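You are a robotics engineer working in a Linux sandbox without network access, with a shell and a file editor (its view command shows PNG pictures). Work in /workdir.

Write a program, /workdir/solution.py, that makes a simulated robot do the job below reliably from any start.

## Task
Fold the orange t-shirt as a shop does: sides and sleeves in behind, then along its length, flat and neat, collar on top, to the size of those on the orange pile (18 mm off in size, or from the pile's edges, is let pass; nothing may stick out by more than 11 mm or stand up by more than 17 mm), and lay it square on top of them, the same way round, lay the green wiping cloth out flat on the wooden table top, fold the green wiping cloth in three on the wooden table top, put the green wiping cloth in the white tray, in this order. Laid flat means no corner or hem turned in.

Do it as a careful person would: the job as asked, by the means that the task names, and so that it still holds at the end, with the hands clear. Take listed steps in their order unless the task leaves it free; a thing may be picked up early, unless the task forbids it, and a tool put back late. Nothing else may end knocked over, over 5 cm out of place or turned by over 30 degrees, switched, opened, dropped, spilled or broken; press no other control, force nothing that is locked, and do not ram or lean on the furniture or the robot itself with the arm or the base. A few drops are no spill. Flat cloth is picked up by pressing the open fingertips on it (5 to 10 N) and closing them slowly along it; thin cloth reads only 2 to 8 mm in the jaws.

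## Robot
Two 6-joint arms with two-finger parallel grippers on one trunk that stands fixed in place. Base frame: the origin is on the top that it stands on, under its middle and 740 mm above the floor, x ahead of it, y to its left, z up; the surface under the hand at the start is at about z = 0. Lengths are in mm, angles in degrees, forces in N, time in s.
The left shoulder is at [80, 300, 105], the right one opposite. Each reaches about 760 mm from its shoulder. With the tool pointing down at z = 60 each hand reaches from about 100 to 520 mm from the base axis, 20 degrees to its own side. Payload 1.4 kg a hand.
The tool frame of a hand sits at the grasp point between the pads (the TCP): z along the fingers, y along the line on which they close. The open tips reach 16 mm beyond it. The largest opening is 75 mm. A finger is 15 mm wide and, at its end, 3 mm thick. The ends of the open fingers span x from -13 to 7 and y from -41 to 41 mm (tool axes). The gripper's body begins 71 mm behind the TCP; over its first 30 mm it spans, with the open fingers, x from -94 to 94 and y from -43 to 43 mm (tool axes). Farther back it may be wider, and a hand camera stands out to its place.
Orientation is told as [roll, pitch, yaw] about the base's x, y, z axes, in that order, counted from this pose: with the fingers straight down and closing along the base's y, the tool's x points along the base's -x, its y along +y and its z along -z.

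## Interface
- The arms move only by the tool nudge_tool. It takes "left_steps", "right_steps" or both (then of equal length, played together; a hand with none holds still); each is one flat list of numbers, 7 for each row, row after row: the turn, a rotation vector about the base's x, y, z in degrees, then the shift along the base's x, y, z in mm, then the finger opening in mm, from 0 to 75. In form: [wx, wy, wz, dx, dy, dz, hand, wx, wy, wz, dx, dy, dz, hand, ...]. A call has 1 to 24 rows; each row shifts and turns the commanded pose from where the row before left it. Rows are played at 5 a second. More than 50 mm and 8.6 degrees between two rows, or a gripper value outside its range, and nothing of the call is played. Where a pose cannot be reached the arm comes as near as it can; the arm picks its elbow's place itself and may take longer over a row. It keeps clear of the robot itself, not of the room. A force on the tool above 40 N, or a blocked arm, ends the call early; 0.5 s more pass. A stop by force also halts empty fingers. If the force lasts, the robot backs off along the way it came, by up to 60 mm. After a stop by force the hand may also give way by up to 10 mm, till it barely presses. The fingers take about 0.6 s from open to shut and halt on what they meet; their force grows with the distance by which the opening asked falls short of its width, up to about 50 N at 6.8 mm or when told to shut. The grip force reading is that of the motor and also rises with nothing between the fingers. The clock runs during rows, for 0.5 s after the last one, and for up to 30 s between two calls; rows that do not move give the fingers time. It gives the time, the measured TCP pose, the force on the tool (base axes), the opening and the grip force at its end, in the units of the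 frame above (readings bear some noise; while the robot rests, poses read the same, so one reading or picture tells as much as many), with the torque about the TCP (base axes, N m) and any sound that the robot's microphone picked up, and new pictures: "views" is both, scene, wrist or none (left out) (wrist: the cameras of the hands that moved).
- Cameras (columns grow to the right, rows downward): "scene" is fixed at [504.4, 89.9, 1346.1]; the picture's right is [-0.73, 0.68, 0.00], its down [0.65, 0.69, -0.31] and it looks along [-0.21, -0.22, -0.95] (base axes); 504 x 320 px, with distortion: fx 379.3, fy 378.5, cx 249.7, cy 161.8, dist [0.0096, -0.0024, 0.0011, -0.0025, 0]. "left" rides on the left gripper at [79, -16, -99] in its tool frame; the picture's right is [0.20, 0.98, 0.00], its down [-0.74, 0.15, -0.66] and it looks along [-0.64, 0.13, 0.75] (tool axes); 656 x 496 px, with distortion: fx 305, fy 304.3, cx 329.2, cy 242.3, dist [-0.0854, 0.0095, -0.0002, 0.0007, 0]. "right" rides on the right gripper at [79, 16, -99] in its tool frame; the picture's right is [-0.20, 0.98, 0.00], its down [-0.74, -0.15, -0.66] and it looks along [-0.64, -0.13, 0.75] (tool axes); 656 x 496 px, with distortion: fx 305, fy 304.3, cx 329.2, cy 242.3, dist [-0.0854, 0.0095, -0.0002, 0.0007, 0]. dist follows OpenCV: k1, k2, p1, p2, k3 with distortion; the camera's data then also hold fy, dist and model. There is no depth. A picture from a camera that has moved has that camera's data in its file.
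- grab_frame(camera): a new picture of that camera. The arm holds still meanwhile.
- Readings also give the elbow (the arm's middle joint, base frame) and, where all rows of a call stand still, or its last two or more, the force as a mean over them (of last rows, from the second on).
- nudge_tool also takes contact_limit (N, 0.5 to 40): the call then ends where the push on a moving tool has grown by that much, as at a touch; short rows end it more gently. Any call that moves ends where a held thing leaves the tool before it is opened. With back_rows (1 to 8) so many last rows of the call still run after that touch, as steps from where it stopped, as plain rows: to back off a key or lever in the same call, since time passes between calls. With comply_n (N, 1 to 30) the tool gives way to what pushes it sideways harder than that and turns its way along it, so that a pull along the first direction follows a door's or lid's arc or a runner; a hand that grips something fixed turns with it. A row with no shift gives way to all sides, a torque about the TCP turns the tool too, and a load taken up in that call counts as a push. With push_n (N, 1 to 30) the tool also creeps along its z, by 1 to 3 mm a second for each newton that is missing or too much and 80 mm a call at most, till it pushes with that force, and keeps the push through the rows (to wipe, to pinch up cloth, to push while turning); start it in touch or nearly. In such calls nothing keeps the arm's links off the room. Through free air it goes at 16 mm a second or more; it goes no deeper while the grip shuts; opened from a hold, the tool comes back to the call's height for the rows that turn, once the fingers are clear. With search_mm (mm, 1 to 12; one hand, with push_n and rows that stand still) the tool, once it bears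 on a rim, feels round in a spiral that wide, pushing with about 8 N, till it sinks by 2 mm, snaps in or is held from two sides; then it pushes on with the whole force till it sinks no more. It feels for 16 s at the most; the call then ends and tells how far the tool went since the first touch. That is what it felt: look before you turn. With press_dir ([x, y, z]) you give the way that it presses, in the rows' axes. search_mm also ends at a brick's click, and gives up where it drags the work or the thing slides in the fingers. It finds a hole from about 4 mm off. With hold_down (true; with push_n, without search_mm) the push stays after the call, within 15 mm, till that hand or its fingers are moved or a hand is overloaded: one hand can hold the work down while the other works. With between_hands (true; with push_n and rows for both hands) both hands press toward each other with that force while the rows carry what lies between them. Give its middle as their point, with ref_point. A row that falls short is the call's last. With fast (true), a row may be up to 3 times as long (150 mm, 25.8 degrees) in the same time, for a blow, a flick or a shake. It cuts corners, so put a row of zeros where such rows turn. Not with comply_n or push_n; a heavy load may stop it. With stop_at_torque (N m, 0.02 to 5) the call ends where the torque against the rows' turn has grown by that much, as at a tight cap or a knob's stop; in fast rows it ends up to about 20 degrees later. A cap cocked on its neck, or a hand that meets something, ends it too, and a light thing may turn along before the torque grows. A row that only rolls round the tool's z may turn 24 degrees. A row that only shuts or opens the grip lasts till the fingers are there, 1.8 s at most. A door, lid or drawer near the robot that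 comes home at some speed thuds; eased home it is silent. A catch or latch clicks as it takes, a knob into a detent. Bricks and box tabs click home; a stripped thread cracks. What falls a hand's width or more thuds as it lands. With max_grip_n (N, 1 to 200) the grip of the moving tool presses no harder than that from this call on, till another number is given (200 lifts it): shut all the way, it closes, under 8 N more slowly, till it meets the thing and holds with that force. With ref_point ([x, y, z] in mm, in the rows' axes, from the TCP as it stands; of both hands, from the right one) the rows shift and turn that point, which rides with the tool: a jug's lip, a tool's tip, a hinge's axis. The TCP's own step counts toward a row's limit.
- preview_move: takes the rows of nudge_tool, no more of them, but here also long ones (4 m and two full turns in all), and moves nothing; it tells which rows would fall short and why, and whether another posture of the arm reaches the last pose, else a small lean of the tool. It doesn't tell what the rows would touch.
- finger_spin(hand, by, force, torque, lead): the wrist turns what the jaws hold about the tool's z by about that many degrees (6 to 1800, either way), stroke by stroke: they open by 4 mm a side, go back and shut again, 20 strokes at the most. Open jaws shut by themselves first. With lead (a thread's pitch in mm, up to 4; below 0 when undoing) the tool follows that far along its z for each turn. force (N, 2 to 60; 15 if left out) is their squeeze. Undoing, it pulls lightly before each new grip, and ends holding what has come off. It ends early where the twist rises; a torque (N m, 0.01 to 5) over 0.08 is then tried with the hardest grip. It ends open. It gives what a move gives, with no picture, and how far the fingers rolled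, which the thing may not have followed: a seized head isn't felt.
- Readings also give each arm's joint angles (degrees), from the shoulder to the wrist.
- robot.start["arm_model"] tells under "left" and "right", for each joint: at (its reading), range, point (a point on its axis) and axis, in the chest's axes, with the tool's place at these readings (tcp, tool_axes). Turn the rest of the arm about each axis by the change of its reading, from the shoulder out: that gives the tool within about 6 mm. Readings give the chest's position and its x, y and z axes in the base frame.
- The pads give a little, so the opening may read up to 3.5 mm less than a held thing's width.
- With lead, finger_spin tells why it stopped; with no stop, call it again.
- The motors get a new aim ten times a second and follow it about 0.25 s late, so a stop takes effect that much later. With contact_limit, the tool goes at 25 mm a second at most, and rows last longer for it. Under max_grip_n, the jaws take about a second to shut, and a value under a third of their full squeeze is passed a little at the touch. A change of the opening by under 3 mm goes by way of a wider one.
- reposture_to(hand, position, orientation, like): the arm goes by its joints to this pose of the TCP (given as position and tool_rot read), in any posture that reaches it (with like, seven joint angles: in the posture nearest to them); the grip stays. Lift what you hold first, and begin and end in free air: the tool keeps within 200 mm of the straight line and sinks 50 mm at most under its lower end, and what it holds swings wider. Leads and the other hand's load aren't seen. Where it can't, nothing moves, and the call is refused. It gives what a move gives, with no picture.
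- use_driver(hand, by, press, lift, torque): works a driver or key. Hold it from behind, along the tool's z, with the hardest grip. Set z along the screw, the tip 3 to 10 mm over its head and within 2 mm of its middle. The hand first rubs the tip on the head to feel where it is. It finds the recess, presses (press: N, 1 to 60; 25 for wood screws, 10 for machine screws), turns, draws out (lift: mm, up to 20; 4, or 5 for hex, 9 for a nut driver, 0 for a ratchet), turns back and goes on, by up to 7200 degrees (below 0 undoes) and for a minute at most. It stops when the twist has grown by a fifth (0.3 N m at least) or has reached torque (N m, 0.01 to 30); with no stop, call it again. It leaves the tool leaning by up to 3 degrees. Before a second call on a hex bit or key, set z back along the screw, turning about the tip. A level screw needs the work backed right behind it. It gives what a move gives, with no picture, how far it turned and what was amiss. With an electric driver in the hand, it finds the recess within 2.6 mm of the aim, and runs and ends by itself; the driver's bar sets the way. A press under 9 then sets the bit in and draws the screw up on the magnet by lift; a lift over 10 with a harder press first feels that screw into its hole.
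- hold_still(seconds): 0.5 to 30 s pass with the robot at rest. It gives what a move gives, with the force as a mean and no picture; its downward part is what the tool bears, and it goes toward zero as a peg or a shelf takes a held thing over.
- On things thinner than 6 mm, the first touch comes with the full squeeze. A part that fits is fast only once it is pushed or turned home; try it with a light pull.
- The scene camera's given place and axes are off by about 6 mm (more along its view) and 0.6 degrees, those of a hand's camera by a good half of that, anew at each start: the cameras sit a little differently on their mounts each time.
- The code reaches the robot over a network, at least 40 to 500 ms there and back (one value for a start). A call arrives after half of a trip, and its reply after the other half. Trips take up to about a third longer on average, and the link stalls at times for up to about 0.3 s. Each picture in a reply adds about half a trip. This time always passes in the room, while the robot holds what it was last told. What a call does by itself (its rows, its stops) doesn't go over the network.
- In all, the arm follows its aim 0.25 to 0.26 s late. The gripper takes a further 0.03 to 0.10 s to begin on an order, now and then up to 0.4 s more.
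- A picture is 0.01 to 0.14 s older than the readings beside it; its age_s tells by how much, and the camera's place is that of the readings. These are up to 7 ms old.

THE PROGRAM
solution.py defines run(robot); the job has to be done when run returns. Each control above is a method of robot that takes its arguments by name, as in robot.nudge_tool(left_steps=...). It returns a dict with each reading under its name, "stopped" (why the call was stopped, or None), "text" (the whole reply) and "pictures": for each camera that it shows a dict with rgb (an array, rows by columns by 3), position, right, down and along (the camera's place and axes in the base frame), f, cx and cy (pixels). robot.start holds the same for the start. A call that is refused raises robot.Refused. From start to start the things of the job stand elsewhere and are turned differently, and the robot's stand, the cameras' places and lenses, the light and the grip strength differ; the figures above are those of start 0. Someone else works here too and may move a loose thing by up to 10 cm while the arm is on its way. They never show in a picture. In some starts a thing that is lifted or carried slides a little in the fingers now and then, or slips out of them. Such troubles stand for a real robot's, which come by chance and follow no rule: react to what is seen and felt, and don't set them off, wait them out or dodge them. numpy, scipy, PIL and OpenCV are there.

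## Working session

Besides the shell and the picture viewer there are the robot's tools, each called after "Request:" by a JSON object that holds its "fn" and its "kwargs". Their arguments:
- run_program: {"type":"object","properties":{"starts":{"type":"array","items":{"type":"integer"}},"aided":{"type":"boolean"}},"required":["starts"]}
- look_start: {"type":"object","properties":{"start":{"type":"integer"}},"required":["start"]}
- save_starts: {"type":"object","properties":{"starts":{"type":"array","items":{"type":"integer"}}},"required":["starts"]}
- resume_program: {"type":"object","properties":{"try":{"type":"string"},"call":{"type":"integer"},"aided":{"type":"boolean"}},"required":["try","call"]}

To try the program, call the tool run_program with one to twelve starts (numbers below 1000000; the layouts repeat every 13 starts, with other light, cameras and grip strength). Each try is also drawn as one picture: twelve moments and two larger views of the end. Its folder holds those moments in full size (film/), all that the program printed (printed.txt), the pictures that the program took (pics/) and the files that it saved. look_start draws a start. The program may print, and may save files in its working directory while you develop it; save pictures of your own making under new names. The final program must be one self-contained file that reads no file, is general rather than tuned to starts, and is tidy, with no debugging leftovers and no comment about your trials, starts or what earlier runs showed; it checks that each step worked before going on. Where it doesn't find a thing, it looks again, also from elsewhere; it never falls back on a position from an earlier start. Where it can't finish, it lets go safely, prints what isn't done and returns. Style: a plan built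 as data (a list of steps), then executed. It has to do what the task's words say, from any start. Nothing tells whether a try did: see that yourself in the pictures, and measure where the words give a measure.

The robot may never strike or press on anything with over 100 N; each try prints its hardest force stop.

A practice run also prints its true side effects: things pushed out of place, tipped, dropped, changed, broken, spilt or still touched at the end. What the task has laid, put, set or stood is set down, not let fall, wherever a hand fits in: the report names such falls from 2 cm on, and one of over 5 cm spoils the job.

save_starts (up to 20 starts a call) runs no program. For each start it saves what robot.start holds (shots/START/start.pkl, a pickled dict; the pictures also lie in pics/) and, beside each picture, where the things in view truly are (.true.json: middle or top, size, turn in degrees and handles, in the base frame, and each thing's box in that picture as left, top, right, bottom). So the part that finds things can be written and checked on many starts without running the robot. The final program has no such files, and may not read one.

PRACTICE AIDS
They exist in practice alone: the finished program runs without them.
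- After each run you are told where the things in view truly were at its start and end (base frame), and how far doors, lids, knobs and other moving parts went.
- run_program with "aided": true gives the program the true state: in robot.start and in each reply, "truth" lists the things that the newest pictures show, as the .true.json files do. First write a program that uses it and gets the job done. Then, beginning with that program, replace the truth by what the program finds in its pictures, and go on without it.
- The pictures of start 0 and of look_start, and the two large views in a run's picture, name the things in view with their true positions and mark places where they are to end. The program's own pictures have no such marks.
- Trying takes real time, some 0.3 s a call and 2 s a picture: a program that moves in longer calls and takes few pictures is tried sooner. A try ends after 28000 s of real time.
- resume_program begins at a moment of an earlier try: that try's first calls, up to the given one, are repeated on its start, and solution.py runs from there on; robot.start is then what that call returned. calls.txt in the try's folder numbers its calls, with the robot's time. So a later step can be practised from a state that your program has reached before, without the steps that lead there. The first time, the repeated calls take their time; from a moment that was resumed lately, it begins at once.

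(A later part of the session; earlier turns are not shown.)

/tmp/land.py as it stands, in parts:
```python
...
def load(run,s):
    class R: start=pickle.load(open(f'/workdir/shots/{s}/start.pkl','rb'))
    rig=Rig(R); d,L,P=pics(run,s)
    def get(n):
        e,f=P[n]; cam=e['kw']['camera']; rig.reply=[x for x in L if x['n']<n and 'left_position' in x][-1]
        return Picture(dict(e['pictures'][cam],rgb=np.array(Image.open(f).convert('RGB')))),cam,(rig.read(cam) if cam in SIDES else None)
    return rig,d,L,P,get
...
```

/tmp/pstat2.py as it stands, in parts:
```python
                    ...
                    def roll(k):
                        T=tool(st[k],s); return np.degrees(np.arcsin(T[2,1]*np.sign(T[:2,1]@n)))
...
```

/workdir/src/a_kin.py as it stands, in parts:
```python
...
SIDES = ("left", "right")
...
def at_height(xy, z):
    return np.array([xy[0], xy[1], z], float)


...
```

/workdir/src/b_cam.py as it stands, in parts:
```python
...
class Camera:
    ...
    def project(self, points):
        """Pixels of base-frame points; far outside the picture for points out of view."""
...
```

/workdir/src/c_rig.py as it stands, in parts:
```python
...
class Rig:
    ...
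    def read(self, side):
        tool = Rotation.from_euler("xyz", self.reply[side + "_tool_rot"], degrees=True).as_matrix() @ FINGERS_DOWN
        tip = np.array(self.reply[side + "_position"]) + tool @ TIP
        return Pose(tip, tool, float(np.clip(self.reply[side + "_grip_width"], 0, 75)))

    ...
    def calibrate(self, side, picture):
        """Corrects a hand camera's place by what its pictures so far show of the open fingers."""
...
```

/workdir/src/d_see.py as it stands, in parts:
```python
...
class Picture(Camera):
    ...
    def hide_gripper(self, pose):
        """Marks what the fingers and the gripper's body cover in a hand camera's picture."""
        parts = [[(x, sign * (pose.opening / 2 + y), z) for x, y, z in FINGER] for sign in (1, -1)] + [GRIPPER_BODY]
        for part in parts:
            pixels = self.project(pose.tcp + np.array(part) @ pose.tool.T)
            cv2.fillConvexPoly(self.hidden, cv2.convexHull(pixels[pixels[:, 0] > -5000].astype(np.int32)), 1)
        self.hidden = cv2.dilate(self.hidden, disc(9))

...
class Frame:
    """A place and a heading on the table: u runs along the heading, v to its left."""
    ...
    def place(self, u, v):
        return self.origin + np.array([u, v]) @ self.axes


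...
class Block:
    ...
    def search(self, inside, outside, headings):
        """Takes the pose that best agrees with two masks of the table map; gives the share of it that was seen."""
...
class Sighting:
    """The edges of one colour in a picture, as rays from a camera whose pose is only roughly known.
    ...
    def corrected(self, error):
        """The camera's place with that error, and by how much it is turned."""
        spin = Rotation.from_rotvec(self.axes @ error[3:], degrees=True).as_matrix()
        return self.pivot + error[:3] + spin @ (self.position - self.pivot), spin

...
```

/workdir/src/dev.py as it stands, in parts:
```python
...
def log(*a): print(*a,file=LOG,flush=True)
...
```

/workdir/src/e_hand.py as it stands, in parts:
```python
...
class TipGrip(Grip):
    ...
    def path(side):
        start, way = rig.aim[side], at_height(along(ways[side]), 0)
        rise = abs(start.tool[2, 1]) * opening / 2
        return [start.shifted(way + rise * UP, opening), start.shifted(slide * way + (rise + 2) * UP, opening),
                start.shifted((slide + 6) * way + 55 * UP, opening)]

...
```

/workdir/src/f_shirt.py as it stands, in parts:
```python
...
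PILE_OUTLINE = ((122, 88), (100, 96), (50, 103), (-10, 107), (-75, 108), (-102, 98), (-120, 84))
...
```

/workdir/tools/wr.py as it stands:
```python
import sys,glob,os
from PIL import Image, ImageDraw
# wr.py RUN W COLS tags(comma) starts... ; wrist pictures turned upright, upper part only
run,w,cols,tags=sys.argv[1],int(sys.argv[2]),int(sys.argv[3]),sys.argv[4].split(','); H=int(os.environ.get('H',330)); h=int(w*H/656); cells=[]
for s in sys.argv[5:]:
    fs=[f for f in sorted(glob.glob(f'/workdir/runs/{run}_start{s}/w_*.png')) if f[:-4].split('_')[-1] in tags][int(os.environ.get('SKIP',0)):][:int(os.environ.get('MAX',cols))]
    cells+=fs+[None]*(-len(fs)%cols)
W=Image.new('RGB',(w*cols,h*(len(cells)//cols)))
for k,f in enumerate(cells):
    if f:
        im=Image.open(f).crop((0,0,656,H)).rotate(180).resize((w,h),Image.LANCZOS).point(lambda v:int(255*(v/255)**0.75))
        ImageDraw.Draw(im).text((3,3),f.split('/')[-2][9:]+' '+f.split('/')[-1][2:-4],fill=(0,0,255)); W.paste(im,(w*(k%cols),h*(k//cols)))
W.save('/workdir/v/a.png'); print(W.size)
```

View /workdir/v/a.png

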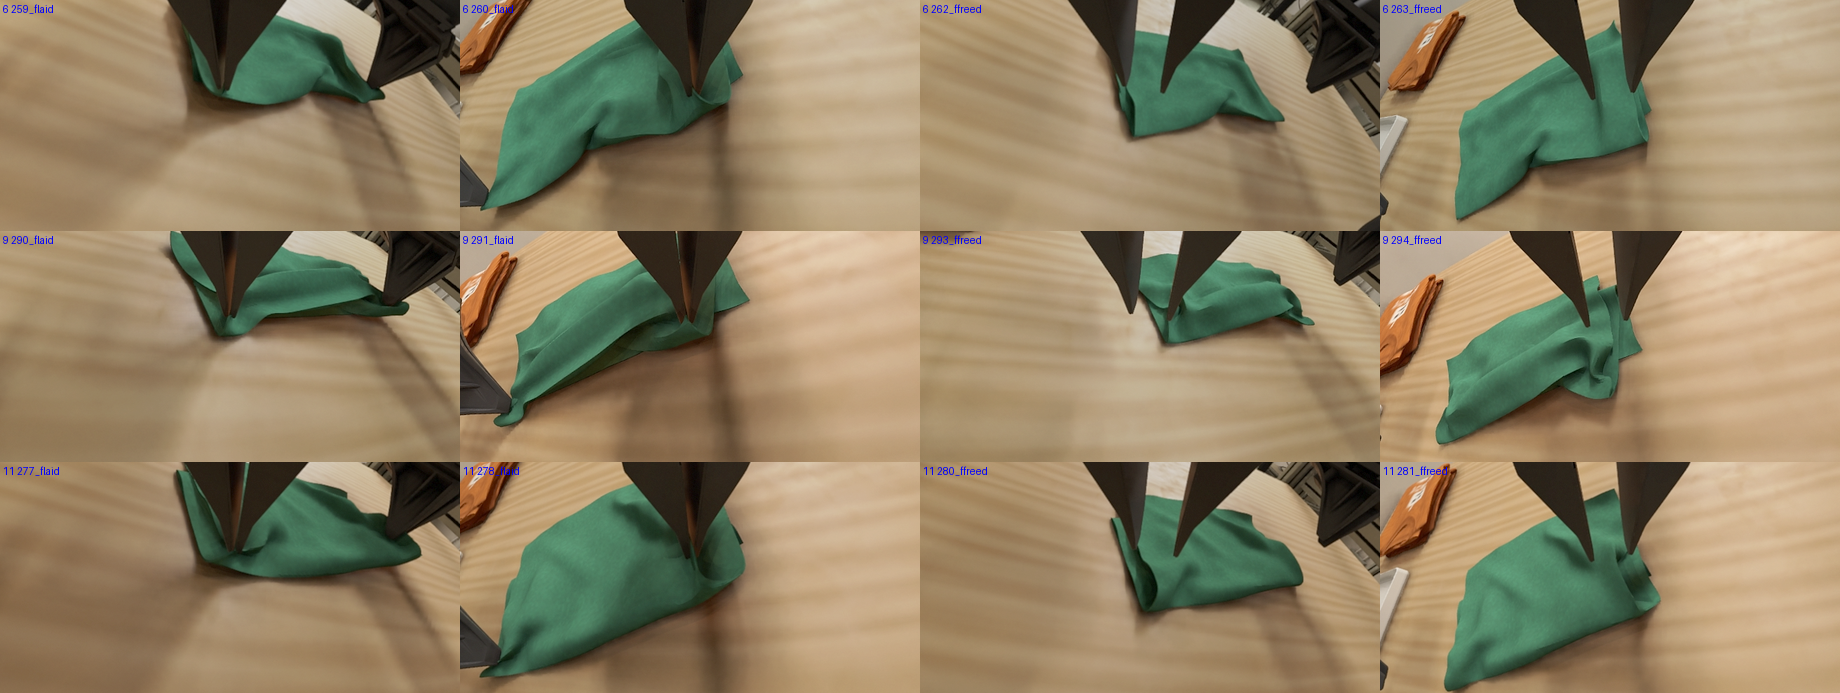

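```bash
cd /workdir; sed -n '/^class Block/,$p' src/d_see.py; grep -h "^block\| survey" runs/021_start{0,1,2,3,6,7,10}/log.txt | cut -c1-260 | head -24; cat /tmp/land.py
```

```text
class Block:
    """An upright prism on the table whose outline is known and whose pose (x, y, heading) is sought."""

    doubt = np.array([25.0, 25.0, 8.0])

    def __init__(self, colour, half_outline, foot, level):
        half = np.array(half_outline, float)
        self.colour, self.foot, self.level = colour, foot, level
        self.shape, self.pose = np.vstack([half, half[::-1] * [1, -1]]), None
        self.length, self.width = np.ptp(self.shape, axis=0)

    @property
    def frame(self):
        return Frame(self.pose[:2], self.pose[2])

    def distance(self, xy, eye, pose):
        """How far points on the top's level lie outside the prism as it looks from the eye."""
        frame = Frame(pose[:2], pose[2])
        eye_xy = frame.local(eye[:2])
        foot = eye_xy + (self.shape - eye_xy) * (eye[2] - self.level) / (eye[2] - self.foot)
        sides = spatial.ConvexHull(np.vstack([self.shape, foot])).equations
        return (frame.local(xy) @ sides[:, :2].T + sides[:, 2]).max(axis=1)

    def search(self, inside, outside, headings):
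        """Takes the pose that best agrees with two masks of the table map; gives the share of it that was seen."""
        evidence = (inside.astype(np.float32) - outside)[::2, ::2]
        reach = int(np.linalg.norm(self.shape, axis=1).max() / (2 * TABLE.cell)) + 10
        best = -math.inf
        for heading in headings:
            cells = reach - (self.shape @ Frame((0, 0), heading).axes)[:, ::-1] / (2 * TABLE.cell)
            body = cv2.fillPoly(np.zeros((2 * reach + 1,) * 2, np.uint8), [np.round(cells).astype(np.int32)], 1)
            ring = cv2.dilate(body, disc(4)) - body
            votes = cv2.filter2D(evidence, -1, body - 0.5 * ring.astype(np.float32), borderType=cv2.BORDER_CONSTANT)
            row, col = np.unravel_index(np.argmax(votes), votes.shape)
            if votes[row, col] / body.sum() > best:
                best, self.pose = votes[row, col] / body.sum(), np.array([*TABLE.to_base([2 * col, 2 * row]), heading])
        return best


class Sighting:
    """The edges of one colour in a picture, as rays from a camera whose pose is only roughly known.

    A hand camera's error is a shift, which takes the hand's readings to the map, and a turn in the tool's axes about its tip.
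    """

    def __init__(self, picture, colour, hand=None, shift=(0, 0), spread=0.0, sag=0.0, skew=(0, 0, 0)):
        pixels = picture.edge_pixels(colour)
        self.rays = picture.rays(pixels) if len(pixels) else np.zeros((0, 3))
        self.picture, self.position, self.spread, self.fit = picture, picture.position, spread, 0.0
        self.pivot, self.axes = (picture.position, np.eye(3)) if hand is None else (hand.tip, hand.tool)
        self.error = np.array([*shift, -sag, *skew], float)
        self.doubt = np.full(6, 1e-3) if hand is None else np.array([spread, spread, 3.0, 1.7, 1.7, 3.0])

    @property
    def shift(self):
        return self.error[:2]

    def corrected(self, error):
        """The camera's place with that error, and by how much it is turned."""
        spin = Rotation.from_rotvec(self.axes @ error[3:], degrees=True).as_matrix()
        return self.pivot + error[:3] + spin @ (self.position - self.pivot), spin

    def cast(self, level, error=None, chosen=slice(None)):
        """Where the rays meet a level, and the eye that they come from."""
        eye, spin = self.corrected(self.error if error is None else error)
        rays = self.rays[chosen] @ spin.T
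        return (eye + rays * ((level - eye[2]) / np.minimum(rays[:, 2:], -0.05)))[:, :2], eye

    def close_up(self, patch, xy):
        """A patch as this sighting shows it round a point; what is out of its view stays as it was."""
        grid, camera = Grid(xy[0] + np.array([-100, 100]), xy[1] + np.array([-100, 100]), 1.5), copy.copy(self.picture)
        camera.position, spin = self.corrected(self.error)
        camera.axes = spin @ camera.axes
        seen = grid.draw(camera, 1 - camera.hidden, patch.level, cv2.INTER_NEAREST) > 0
        mask = np.where(seen, grid.draw(camera, camera.score[patch.colour], patch.level) > 0,
                        patch.distance(grid.points()).reshape(grid.shape) < 0)
        return Patch(mask, patch.colour, patch.level, grid) if mask.sum() > 100 else None


def align(thing, sightings, within=260.0, doubt=None):
    """Fits sightings to a patch or a block, as far as they lie `within` reach of their hands. Sets each one's share that fits.

    A block's pose is fitted with them, as far as the doubt about it goes.
    """
    parts = []
    for sighting in sightings:
        points, eye = sighting.cast(thing.level)
        if len(points) >= 30:
            by_hand = sighting.spread > 0
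            far = np.linalg.norm(points - sighting.pivot[:2], axis=1) * by_hand
            gate = 25 + 1.5 * sighting.spread + 0.1 * far
            chosen = np.nonzero((far < within) & (np.abs(thing.distance(points, eye, thing.pose)) < gate))[0]
            if len(chosen) >= 30:
                chosen = chosen[::max(1, len(chosen) // 300)]
                parts.append((sighting, chosen, 1.5 + far[chosen] / 100 + 1.5 * (not by_hand)))
    if not parts:
        return

    def gaps(values, k):
        sighting, chosen, noise = parts[k]
        return thing.distance(*sighting.cast(thing.level, values[6 * k:6 * k + 6], chosen), values[6 * len(parts):]) / noise

    def misfit(values, reach):
        every = [gaps(values, k) for k in range(len(parts))]
        softened = [math.sqrt(40 / len(e)) * np.sign(e) * reach * np.sqrt(np.log1p((e / reach) ** 2)) for e in every]
        return np.concatenate(softened + [(values - prior) / doubt])

    values = prior = np.concatenate([part[0].error for part in parts] + [thing.pose])
    doubt = np.concatenate([part[0].doubt for part in parts] + [thing.doubt if doubt is None else doubt])
    for reach in (8.0, 3.0, 1.5):
        values = optimize.least_squares(misfit, values, x_scale=doubt, max_nfev=20, args=(reach,)).x
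    for k, (sighting, _, _) in enumerate(parts):
        sighting.error, sighting.fit = values[6 * k:6 * k + 6], float(np.mean(np.abs(gaps(values, k)) < 2))
    thing.pose = values[6 * len(parts):]


def shirt_frame(patch):
    """The mirror axis of a spread shirt, from the top of its shoulders toward its hem, and its misfit."""
    outline = patch.outline[::3]

    def misfit(v):
        frame = Frame(patch.centre + v[1] * along(v[0] + 90), v[0])
        return patch.distance(frame.origin + (frame.local(outline) * [1, -1]) @ frame.axes)

    start = min(np.arange(0, 180, 3.0), key=lambda heading: np.abs(misfit([heading, 0])).mean())
    fit = optimize.least_squares(misfit, [start, 0.0], loss="soft_l1", f_scale=3).x
    frame = Frame(patch.centre + fit[1] * along(fit[0] + 90), fit[0])
    local = frame.local(patch.outline)
    if local[np.argmax(np.abs(local[:, 1])), 0] > 0:
        frame = Frame(frame.origin, frame.heading + 180)
    top = frame.local(patch.outline)[:, 0].min()
    return Frame(frame.place(top, 0), frame.heading), float(np.abs(misfit(fit)).mean())


def cuff_of(patch, frame, sign):
    """The outer tip and the lower corner of the sleeve on the side `sign` of the frame; None if it is not spread out."""
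    local = frame.local(patch.outline) * [1, sign]
    body = np.median([side_of(patch, frame, u, sign) for u in np.linspace(0.6, 0.9, 7) * local[:, 0].max()])
    if local[:, 1].max() < max(body + 55, 225):
        return None
    sleeve = local[local[:, 1] > body + 20]
    tip, corner = sleeve[np.argmax(sleeve[:, 1])], sleeve[np.argmax(sleeve @ [1, 0.4])]
    return frame.place(*(tip * [1, sign])), frame.place(*(corner * [1, sign]))


def side_of(patch, frame, u, sign):
    """How far the patch reaches from the frame's axis at u, on the side `sign`."""
    local = frame.local(patch.outline)
    return (local[np.abs(local[:, 0] - u) < 8, 1] * sign).max(initial=-100)
 60 survey   t=93.7 |l [477.2 225.6  78.4] err[0.7 0.8 2.7] rot[-0.3 -0.8  0.1] F[-2.5  0.8 -0.6] w60.2 |r [460.3  61.   88.5] err[-1.8  0.8 10.8] rot[ 0.9 -0.7 -0.3] F[-1.7 -0.5  0.3] w59.9 
block left [545.2 133.5  -6.8] gp [-13.9  18.7] [-27.6   7.   -0.4   1.6  -0.3  -0.4] 0.95 [([555.0, 129.0, 31.0], 83.0), ([558.0, 143.0, 10.0], 80.0), ([265.0, 266.0, 13.0], 76.0)]
block right [545.2 133.5  -6.8] gp [-20.1   9.8] [-27.3   5.7   7.2  -2.   -3.2  -1.7] 0.97 [([555.0, 129.0, 31.0], 83.0), ([558.0, 143.0, 10.0], 80.0), ([265.0, 266.0, 13.0], 76.0)]
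 10 survey   t=21.3 |l [419.6 242.1  80. ] err[0.6 1.2 4.8] rot[-0.2 -1.   0.3] F[-0.6  0.   0.5] w60.0 |r [452.1  71.9  86.9] err[-1.   2.6  9.1] rot[ 0.6 -0.7  0. ] F[-1.7 -1.6 -0.2] w60.2 
block left [531.6 161.4  11.2] gp [0. 0.] [-11.3  -3.8  -1.1   1.9  -0.5  -3.6] 0.9 [([523.0, 164.0, 31.0], 100.0), ([520.0, 165.0, 10.0], 97.0), ([258.0, 216.0, 13.0], -89.0)]
block right [531.6 161.4  11.2] gp [0. 0.] [  1.6 -10.1   1.4  -0.7  -3.   -3.8] 0.92 [([523.0, 164.0, 31.0], 100.0), ([520.0, 165.0, 10.0], 97.0), ([258.0, 216.0, 13.0], -89.0)]
 62 survey   t=98.6 |l [479.3 291.2  84.3] err[4.8 1.3 8.5] rot[-0.1 -2.3  0. ] F[1.2 0.1 1.2] w60.2 |r [489.5 128.5  88.7] err[-2.   1.6  9.5] rot[ 0.7 -0.4  0.1] F[0.6 0.7 0.4] w60.1 
block left [568.1 221.    2.2] gp [-5.3 26.5] [-22.5   7.3   0.2   1.5   1.3   0.7] 1.0 [([573.0, 213.0, 31.0], 93.0), ([573.0, 219.0, 10.0], 91.0), ([258.0, 222.0, 13.0], 109.0)]
block right [568.1 221.    2.2] gp [-15.4  15. ] [-28.6   9.4   9.5  -2.9  -4.    2.1] 0.92 [([573.0, 213.0, 31.0], 93.0), ([573.0, 219.0, 10.0], 91.0), ([258.0, 222.0, 13.0], 109.0)]
 10 survey   t=22.7 |l [439.  197.4  79.4] err[-0.6  0.3  3.8] rot[-0.3 -0.2  0.2] F[-0.7  0.8 -1. ] w60.2 |r [445.1  25.5  90.1] err[ 0.3  3.3 12.9] rot[ 1.1 -1.1 -0.3] F[0.7 1.3 1. ] w60.4 
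block left [537.6 100.1   1.7] gp [0. 0.] [ 8.5  4.7 -1.2  0.2 -2.1 -3. ] 0.99 [([515.0, 91.0, 31.0], 91.0), ([518.0, 99.0, 10.0], 89.0), ([240.0, 226.0, 13.0], 90.0)]
block right [537.6 100.1   1.7] gp [0. 0.] [11.   1.   0.   4.  -1.1 -1.5] 0.87 [([515.0, 91.0, 31.0], 91.0), ([518.0, 99.0, 10.0], 89.0), ([240.0, 226.0, 13.0], 90.0)]
 10 survey   t=22.9 |l [456.  308.   80.3] err[-1.5 -0.3  4.7] rot[-0.  -0.1  0.1] F[-2.9 -0.2 -0.6] w59.9 |r [436.2 138.2  84.1] err[-0.1  3.6  5.6] rot[ 0.5 -0.1 -0.1] F[-3.3 -4.8 -2.1] w59.9 
block left [539.7 197.6  -7. ] gp [0. 0.] [15.2  6.4 -2.6  0.4 -0.8 -1.5] 1.0 [([524.0, 190.0, 31.0], 86.0), ([526.0, 201.0, 10.0], 84.0), ([251.0, 267.0, 13.0], -92.0)]
block right [539.7 197.6  -7. ] gp [0. 0.] [ 4.2  4.4 -1.8  0.6  0.4  5.1] 0.81 [([524.0, 190.0, 31.0], 86.0), ([526.0, 201.0, 10.0], 84.0), ([251.0, 267.0, 13.0], -92.0)]
267 survey   t=419.8 |l [308.6 390.7  93.1] err[0. 0. 0.] rot[0. 0. 0.] F[-0.4 -1.1 -1.3] w60.0 |r [304.6 150.5  86. ] err[0. 0. 0.] rot[0. 0. 0.] F[-0.9 -1.3 -0.7] w60.4 stopped in row 2 (left hand): the arm was blocked; the commanded pose is now the measured
 10 survey   t=21.7 |l [488.4 280.5  83.1] err[0.  0.9 7. ] rot[ 0.  -1.   0.1] F[0.5 0.8 0.6] w60.0 |r [495.6 103.8  87.7] err[ 0.8 -0.8  8.8] rot[ 0.7 -0.2 -0.2] F[-0.9 -0.2  0.3] w60.8 
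block left [587.  183.1   2.1] gp [0. 0.] [ 9.9 -2.5 -1.8 -1.1 -0.9  2.1] 0.84 [([574.0, 187.0, 31.0], 94.0), ([573.0, 193.0, 10.0], 91.0), ([290.0, 226.0, 13.0], 90.0)]
block right [587.  183.1   2.1] gp [0. 0.] [-5.8  3.3  8.2 -1.2 -5.1 -2.9] 0.75 [([574.0, 187.0, 31.0], 94.0), ([573.0, 193.0, 10.0], 91.0), ([290.0, 226.0, 13.0], 90.0)]
 60 survey   t=108.8 |l [454.9 322.7  80.4] err[-1.  -2.3  4.5] rot[ 0.1 -0.6 -0.3] F[-4.6 -1.  -1.7] w60.1 |r [469.9 151.9  86.5] err[-4.2  0.3  6.9] rot[ 0.9 -0.  -0.2] F[-4.1 -3.3 -0.9] w59.9 
block left [582.5 237.8   5.3] gp [23.2  3.9] [19.9 11.3 -1.4  0.  -1.4 -2.9] 0.96 [([552.0, 226.0, 31.0], 97.0), ([550.0, 230.0, 10.0], 94.0), ([290.0, 226.0, 13.0], 90.0)]
block right [582.5 237.8   5.3] gp [20.9  3.1] [25.6  4.9 -6.4  2.7  1.   1.1] 0.88 [([552.0, 226.0, 31.0], 97.0), ([550.0, 230.0, 10.0], 94.0), ([290.0, 226.0, 13.0], 90.0)]
import sys; sys.path.insert(0,'/tmp')
import pickle,numpy as np,cv2,re
from PIL import Image
from pk import pics
for f in 'a_kin b_cam c_rig d_see e_hand'.split(): exec(open(f'/workdir/src/{f}.py').read())
np.set_printoptions(precision=1,suppress=True,linewidth=200)
def load(run,s):
    class R: start=pickle.load(open(f'/workdir/shots/{s}/start.pkl','rb'))
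    rig=Rig(R); d,L,P=pics(run,s)
    def get(n):
        e,f=P[n]; cam=e['kw']['camera']; rig.reply=[x for x in L if x['n']<n and 'left_position' in x][-1]
        return Picture(dict(e['pictures'][cam],rgb=np.array(Image.open(f).convert('RGB')))),cam,(rig.read(cam) if cam in SIDES else None)
    return rig,d,L,P,get
if __name__=='__main__':
    ok=0
    for n in range(0):
        class R: start=pickle.load(open(f'/workdir/shots/{n}/start.pkl','rb'))
        rig=Rig(R); r=[Picture(R.start['pictures'][s]).mount_error(rig.read(s)) for s in SIDES]
        print(n,*[None if v is None else v for v in r],end=' | ')
    for s in (3,6,2):
        rig,d,L,P,get=load('020',s); M={'left':[],'right':[]}; N={'left':0,'right':0}
        for n in P:
            if P[n][0]['kw']['camera'] in SIDES and get(n)[2].opening>20:
                p,cam,h=get(n); m=p.mount_error(h); N[cam]+=1
                if m is not None: M[cam].append(m)
        print(); print(s,{c:(len(M[c]),N[c],np.median(M[c],0),np.std(M[c],0)) for c in SIDES})
```

```bash
cat > /tmp/an/sv.py <<'E'
import sys; sys.path.insert(0,'/tmp')
from land import *
exec(open('/workdir/src/f_shirt.py').read().split('class Job')[0])
cells=[]
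for s in map(int,sys.argv[2:]):
    rig,d,L,P,get=load(sys.argv[1],s); t=open(d+'/log.txt').read()
    n=int(re.search(r'(\d+) survey',t)[1]); B=re.findall(r'block (\w+) \[(.*?)\] gp \[.*?\] \[(.*?)\]',t)[:2]
    for k in P:
        if k<n and P[k][0]['kw']['camera'] in SIDES:
            p,cam,h=get(k); rig.calibrate(cam,p)
    for k,(side,pose,err) in zip((n+1,n+2),B):
        p,cam,h=get(k); rig.calibrate(cam,p); p.hide_gripper(h); pose=np.array(pose.split(),float); err=np.array(err.split(),float)
        S=Sighting(p,'orange',h,err[:2],5); eye,spin=S.corrected(err); c=copy.copy(p); c.position=eye; c.axes=spin@p.axes
        im=p.rgb.copy(); F=Frame(pose[:2],pose[2]); half=np.array(PILE_OUTLINE,float); sh=np.vstack([half,half[::-1]*[1,-1]])
        for z,col in ((6,(0,0,255)),(33,(0,255,0))):
            pts=np.vstack([np.linspace(a,b,8) for a,b in zip(sh,np.roll(sh,-1,0))]); q=c.project(np.array([at_height(F.place(*u),z) for u in pts]))
            q=q[0] if isinstance(q,tuple) else q
            for u in q[:,:2]:
                if np.isfinite(u).all() and abs(u).max()<2000: cv2.circle(im,tuple(int(round(v)) for v in u),1,col,-1)
        cells.append(np.rot90(im,2))
W=np.vstack([np.hstack(cells[i:i+4]) for i in range(0,len(cells),4)])
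Image.fromarray(W).resize((1840,int(W.shape[0]*1840/W.shape[1])),Image.LANCZOS).save('/workdir/v/a.png')
E
cd /workdir; cat src/b_cam.py | head -45; python /tmp/an/sv.py 021 0 2 6 10
```

```text
# ----------------------------------------------------------------- cameras

class Camera:
    """One picture with the place and lens of the camera that took it."""

    def __init__(self, picture):
        self.rgb = np.ascontiguousarray(np.asarray(picture["rgb"], np.uint8))
        self.position = np.array(picture["position"], float)
        axes = np.column_stack([picture["right"], picture["down"], picture["along"]])
        self.axes = Rotation.from_matrix(axes).as_matrix()
        self.focal = np.array([picture["f"], picture.get("fy", picture["f"])], float)
        self.centre = np.array([picture["cx"], picture["cy"]], float)
        self.dist = np.array(picture.get("dist", np.zeros(5)), float)

    def project(self, points):
        """Pixels of base-frame points; far outside the picture for points out of view."""
        local = (np.asarray(points, float) - self.position) @ self.axes
        depth = local[..., 2]
        x, y = (local[..., k] / np.maximum(depth, 1.0) for k in (0, 1))
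        r2 = x * x + y * y
        k1, k2, p1, p2, k3 = self.dist
        gain = 1 + r2 * (k1 + r2 * (k2 + r2 * k3))
        bent = np.stack([x * gain + 2 * p1 * x * y + p2 * (r2 + 2 * x * x),
                         y * gain + p1 * (r2 + 2 * y * y) + 2 * p2 * x * y], -1)
        return np.where(((depth > 1) & (r2 < 4))[..., None], bent * self.focal + self.centre, -1e4)

    def rays(self, pixels):
        lens = np.array([[self.focal[0], 0, self.centre[0]], [0, self.focal[1], self.centre[1]], [0, 0, 1]])
        flat = cv2.undistortPoints(np.asarray(pixels, float).reshape(-1, 1, 2), lens, self.dist).reshape(-1, 2)
        return np.column_stack([flat, np.ones(len(flat))]) @ self.axes.T

    def on_level(self, pixels, z=0.0):
        rays = self.rays(pixels)
        return (self.position + rays * ((z - self.position[2]) / rays[:, 2:]))[:, :2]


class Grid:
    """A map of a level: the picture's top is far from the robot, its left is the robot's left."""

    def __init__(self, x_range, y_range, cell):
        self.top, self.left, self.cell = x_range[1], y_range[1], cell
        self.shape = (int((x_range[1] - x_range[0]) / cell), int((y_range[1] - y_range[0]) / cell))
```

View /workdir/v/a.png

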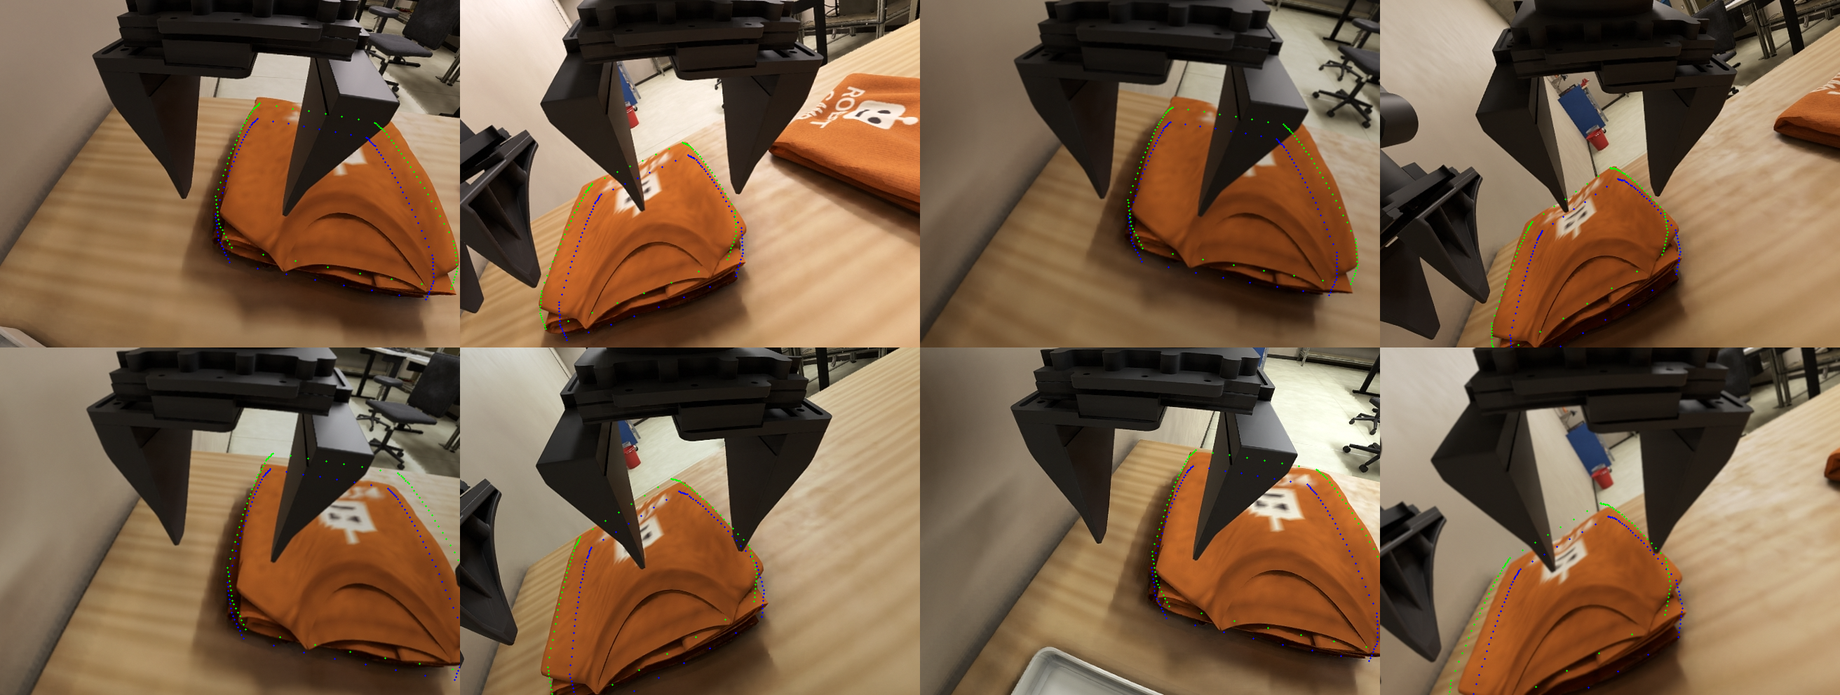

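```bash
cd /workdir; for d in runs/019_start* runs/020_start* runs/021_start*; do python - $d <<'E'
import sys,ast,re
t=open(sys.argv[1]+'/log.txt').read().splitlines(); out=[];last=None
for l in t:
    if l.startswith('STEP lay the green'): break
    if l.startswith('TRUTH'): last=ast.literal_eval(l.split(' ',3)[3])
    if l.startswith('STEP') and last: out.append(l.split()[1][:4]+':'+str(int(last['top_z'])))
    if l.startswith('beyond the pile'): out.append('END:%d'%last['top_z'])
if len(out)>3: print(sys.argv[1][5:],*out)
E
done; python - <<'E'
import pickle
L=pickle.load(open('/workdir/runs/021_start10/log.pkl','rb'))
for e in L:
    for t in e.get('truth',[]):
        if t['name']=='orange t-shirt' and e['n']>75 and e['n']<100: T=t
print(T); print([t for t in L[-1].get('truth',[]) if t['name'].startswith('folded')] or [t for e in L[:3] for t in e.get('truth',[]) if t['name'].startswith('folded')][:2])
E
grep -h "settled\|jaws\|drag" runs/021_start{2,10}/log.txt | cut -c1-240; H=420 python tools/wr.py 021 600 3 piletop,pilenear,pileside 10 2
```

```text
019_start0 fold:7 fold:27 brin:27 fold:26 turn:44 lay:40 END:94
019_start1 fold:7 fold:27 fold:40 brin:39 fold:34 turn:46 lay:39 END:95
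019_start10 fold:7 fold:28 brin:28 fold:27 turn:44 turn:44 turn:44
019_start11 fold:7 fold:26 brin:32 fold:32 turn:41 lay:40 END:92
019_start2 fold:7 fold:29 brin:33 fold:33 turn:39 lay:39 END:103
019_start3 fold:7 fold:26 brin:27 fold:26 turn:37 turn:37 turn:37
019_start4 fold:7 fold:26 brin:27 fold:26 turn:42 lay:43 END:90
019_start5 fold:7 fold:25 brin:29 fold:29 turn:37 lay:59 END:97
019_start6 fold:7 fold:26 brin:27 fold:27 turn:39 lay:56 lay:56 lay:53
019_start7 fold:7 fold:27 brin:34 fold:33 turn:46 lay:39 lay:39 lay:39
019_start8 fold:7 fold:28 brin:28 fold:27 turn:42 lay:40 END:97
019_start9 fold:7 fold:27 brin:27 fold:26 turn:46 turn:46 turn:46
020_start0 fold:7 fold:29 brin:29 fold:26 turn:42 lay:41 END:78
020_start1 fold:7 fold:26 brin:26 fold:25 turn:41 lay:38 END:78
020_start10 fold:7 fold:28 brin:37 fold:37 turn:38 lay:35 END:79
020_start12 fold:7 fold:28 brin:28 fold:28 turn:39 lay:37
020_start2 fold:7 fold:29 brin:36 fold:36 turn:43 lay:41 END:73
020_start4 fold:7 fold:26 brin:27 fold:27 turn:44 lay:43 END:76
020_start5 fold:7 fold:38 brin:58 fold:58 turn:39 lay:37 END:77
020_start7 fold:7 fold:29 brin:38 fold:38 turn:48 lay:45
021_start0 fold:7 fold:29 brin:29 fold:27 turn:45 lay:40 END:85
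021_start10 fold:7 fold:28 brin:28 fold:27 turn:50 lay:47 END:78
021_start2 fold:7 fold:28 brin:28 fold:26 turn:49 lay:45 END:85
021_start4 fold:7 fold:30 brin:51 fold:50 turn:43 lay:38 END:75
021_start5 fold:7 fold:31 brin:38 fold:37 turn:39 lay:40 END:85
{'name': 'orange t-shirt', 'centre': [574.0, 230.0, 56.0], 'corners': [[452.0, 308.0, 50.0], [479.0, 115.0, 67.0], [686.0, 139.0, 44.0], [663.0, 343.0, 46.0]], 'top_z': 78.0, 'own_corners': [[470.0, 143.0, 48.0], [456.0, 291.0, 48.0], [606.0, 275.0, 53.0], [585.0, 248.0, 46.0]], 'lies_open': 0.28, 'neck': [456.0, 213.0, 50.0]}
[{'name': 'folded orange t-shirt', 'centre': [552.0, 226.0, 31.0], 'size': [215.0, 244.0, 21.0], 'yaw': 96.0, 'tilt': 0, 'foot_top_z': [21.0, 41.0]}, {'name': 'folded orange t-shirt', 'centre': [550.0, 230.0, 10.0], 'size': [215.0, 244.0, 21.0], 'yaw': 94.0, 'tilt': 0, 'foot_top_z': [-2.0, 22.0]}]
jaws {'left': array([30. , 78.5]), 'right': array([ 39.3, -67.7])} 0.4057288377580548
 48 settled  t=69.2 |l [613.1 -80.8  43. ] err[ -7.8 -13.9  14.9] rot[-1.8 -0.4 -1.5] F[-3.9  1.3 -0.2] w2.6 |r [ 633.4 -220.4   34.3] err[-2.9  5.5  5.6] rot[0.5 0.  0.8] F[0.1 1.5 0.6] w2.5 
jaws {'left': array([-77.6,  92. ]), 'right': array([-67.4, -88.4])} hang 200
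drag -22
 95 settled  t=132.6 |l [501.6 299.2  60.4] err[ 4.5 -3.5  0.4] rot[-0.8 -0.4  0.2] F[4.1 0.6 0.2] w3.9 |r [530.  118.9  54.4] err[ 2.8 -2.  -9. ] rot[-0.4  0.5 -0.5] F[3.5 1.7 0.8] w3.2 
jaws {'left': array([30. , 81.4]), 'right': array([ 40.2, -76.4])} -2.314558005956684
 48 settled  t=79.4 |l [602.2 -43.1  37.3] err[-3.5 -5.6  8.5] rot[-0.8 -0.2 -0.6] F[-3.4  1.7 -0.6] w3.0 |r [ 650.3 -199.1   36.8] err[-1.7 -0.8  8. ] rot[ 0.5 -0.5  0.5] F[-1.5  0.   0.3] w3.0 
jaws {'left': array([-68.7,  87.2]), 'right': array([-57.8, -97.1])} hang 182
drag 2
 84 settled  t=138.5 |l [486.8 306.1  59.3] err[ 6.  -2.3 -1. ] rot[-0.6 -0.7  0.2] F[3.4 0.2 0.4] w4.6 |r [509.4 130.6  64.9] err[8.7 1.6 1. ] rot[ 0.8 -1.  -0.7] F[4.6 2.5 1.8] w3.9 
(1800, 768)
```

View /workdir/v/a.png

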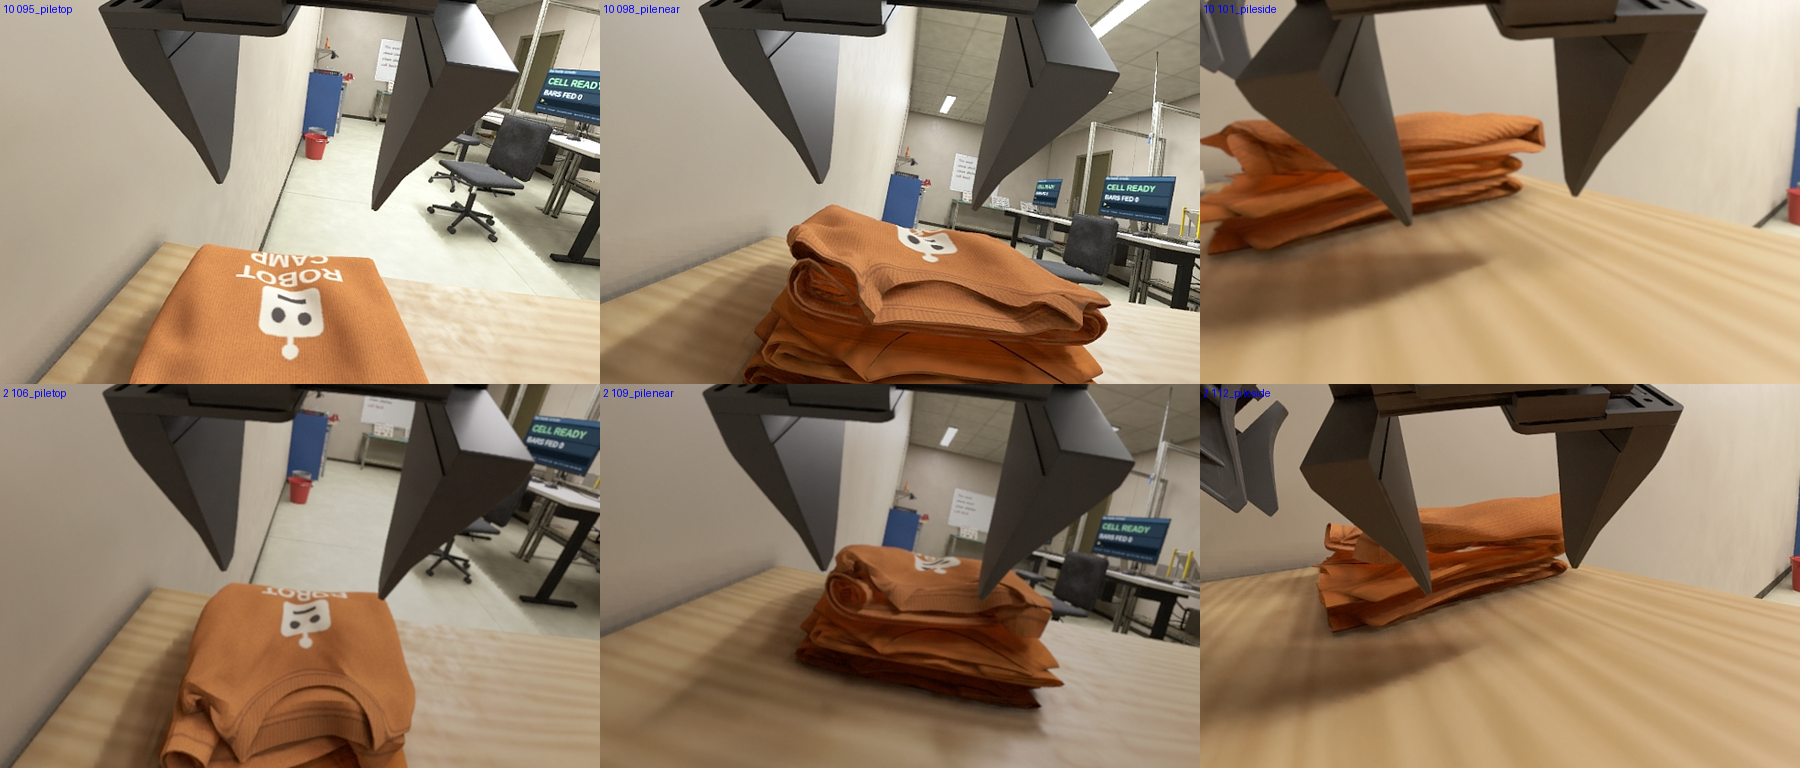

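```bash
cd /workdir; SKIP=1 python tools/phase.py 021 green 184 10 120,760,-620,20 1 7 9 8 3
```

```text
(1840, 2013)
```

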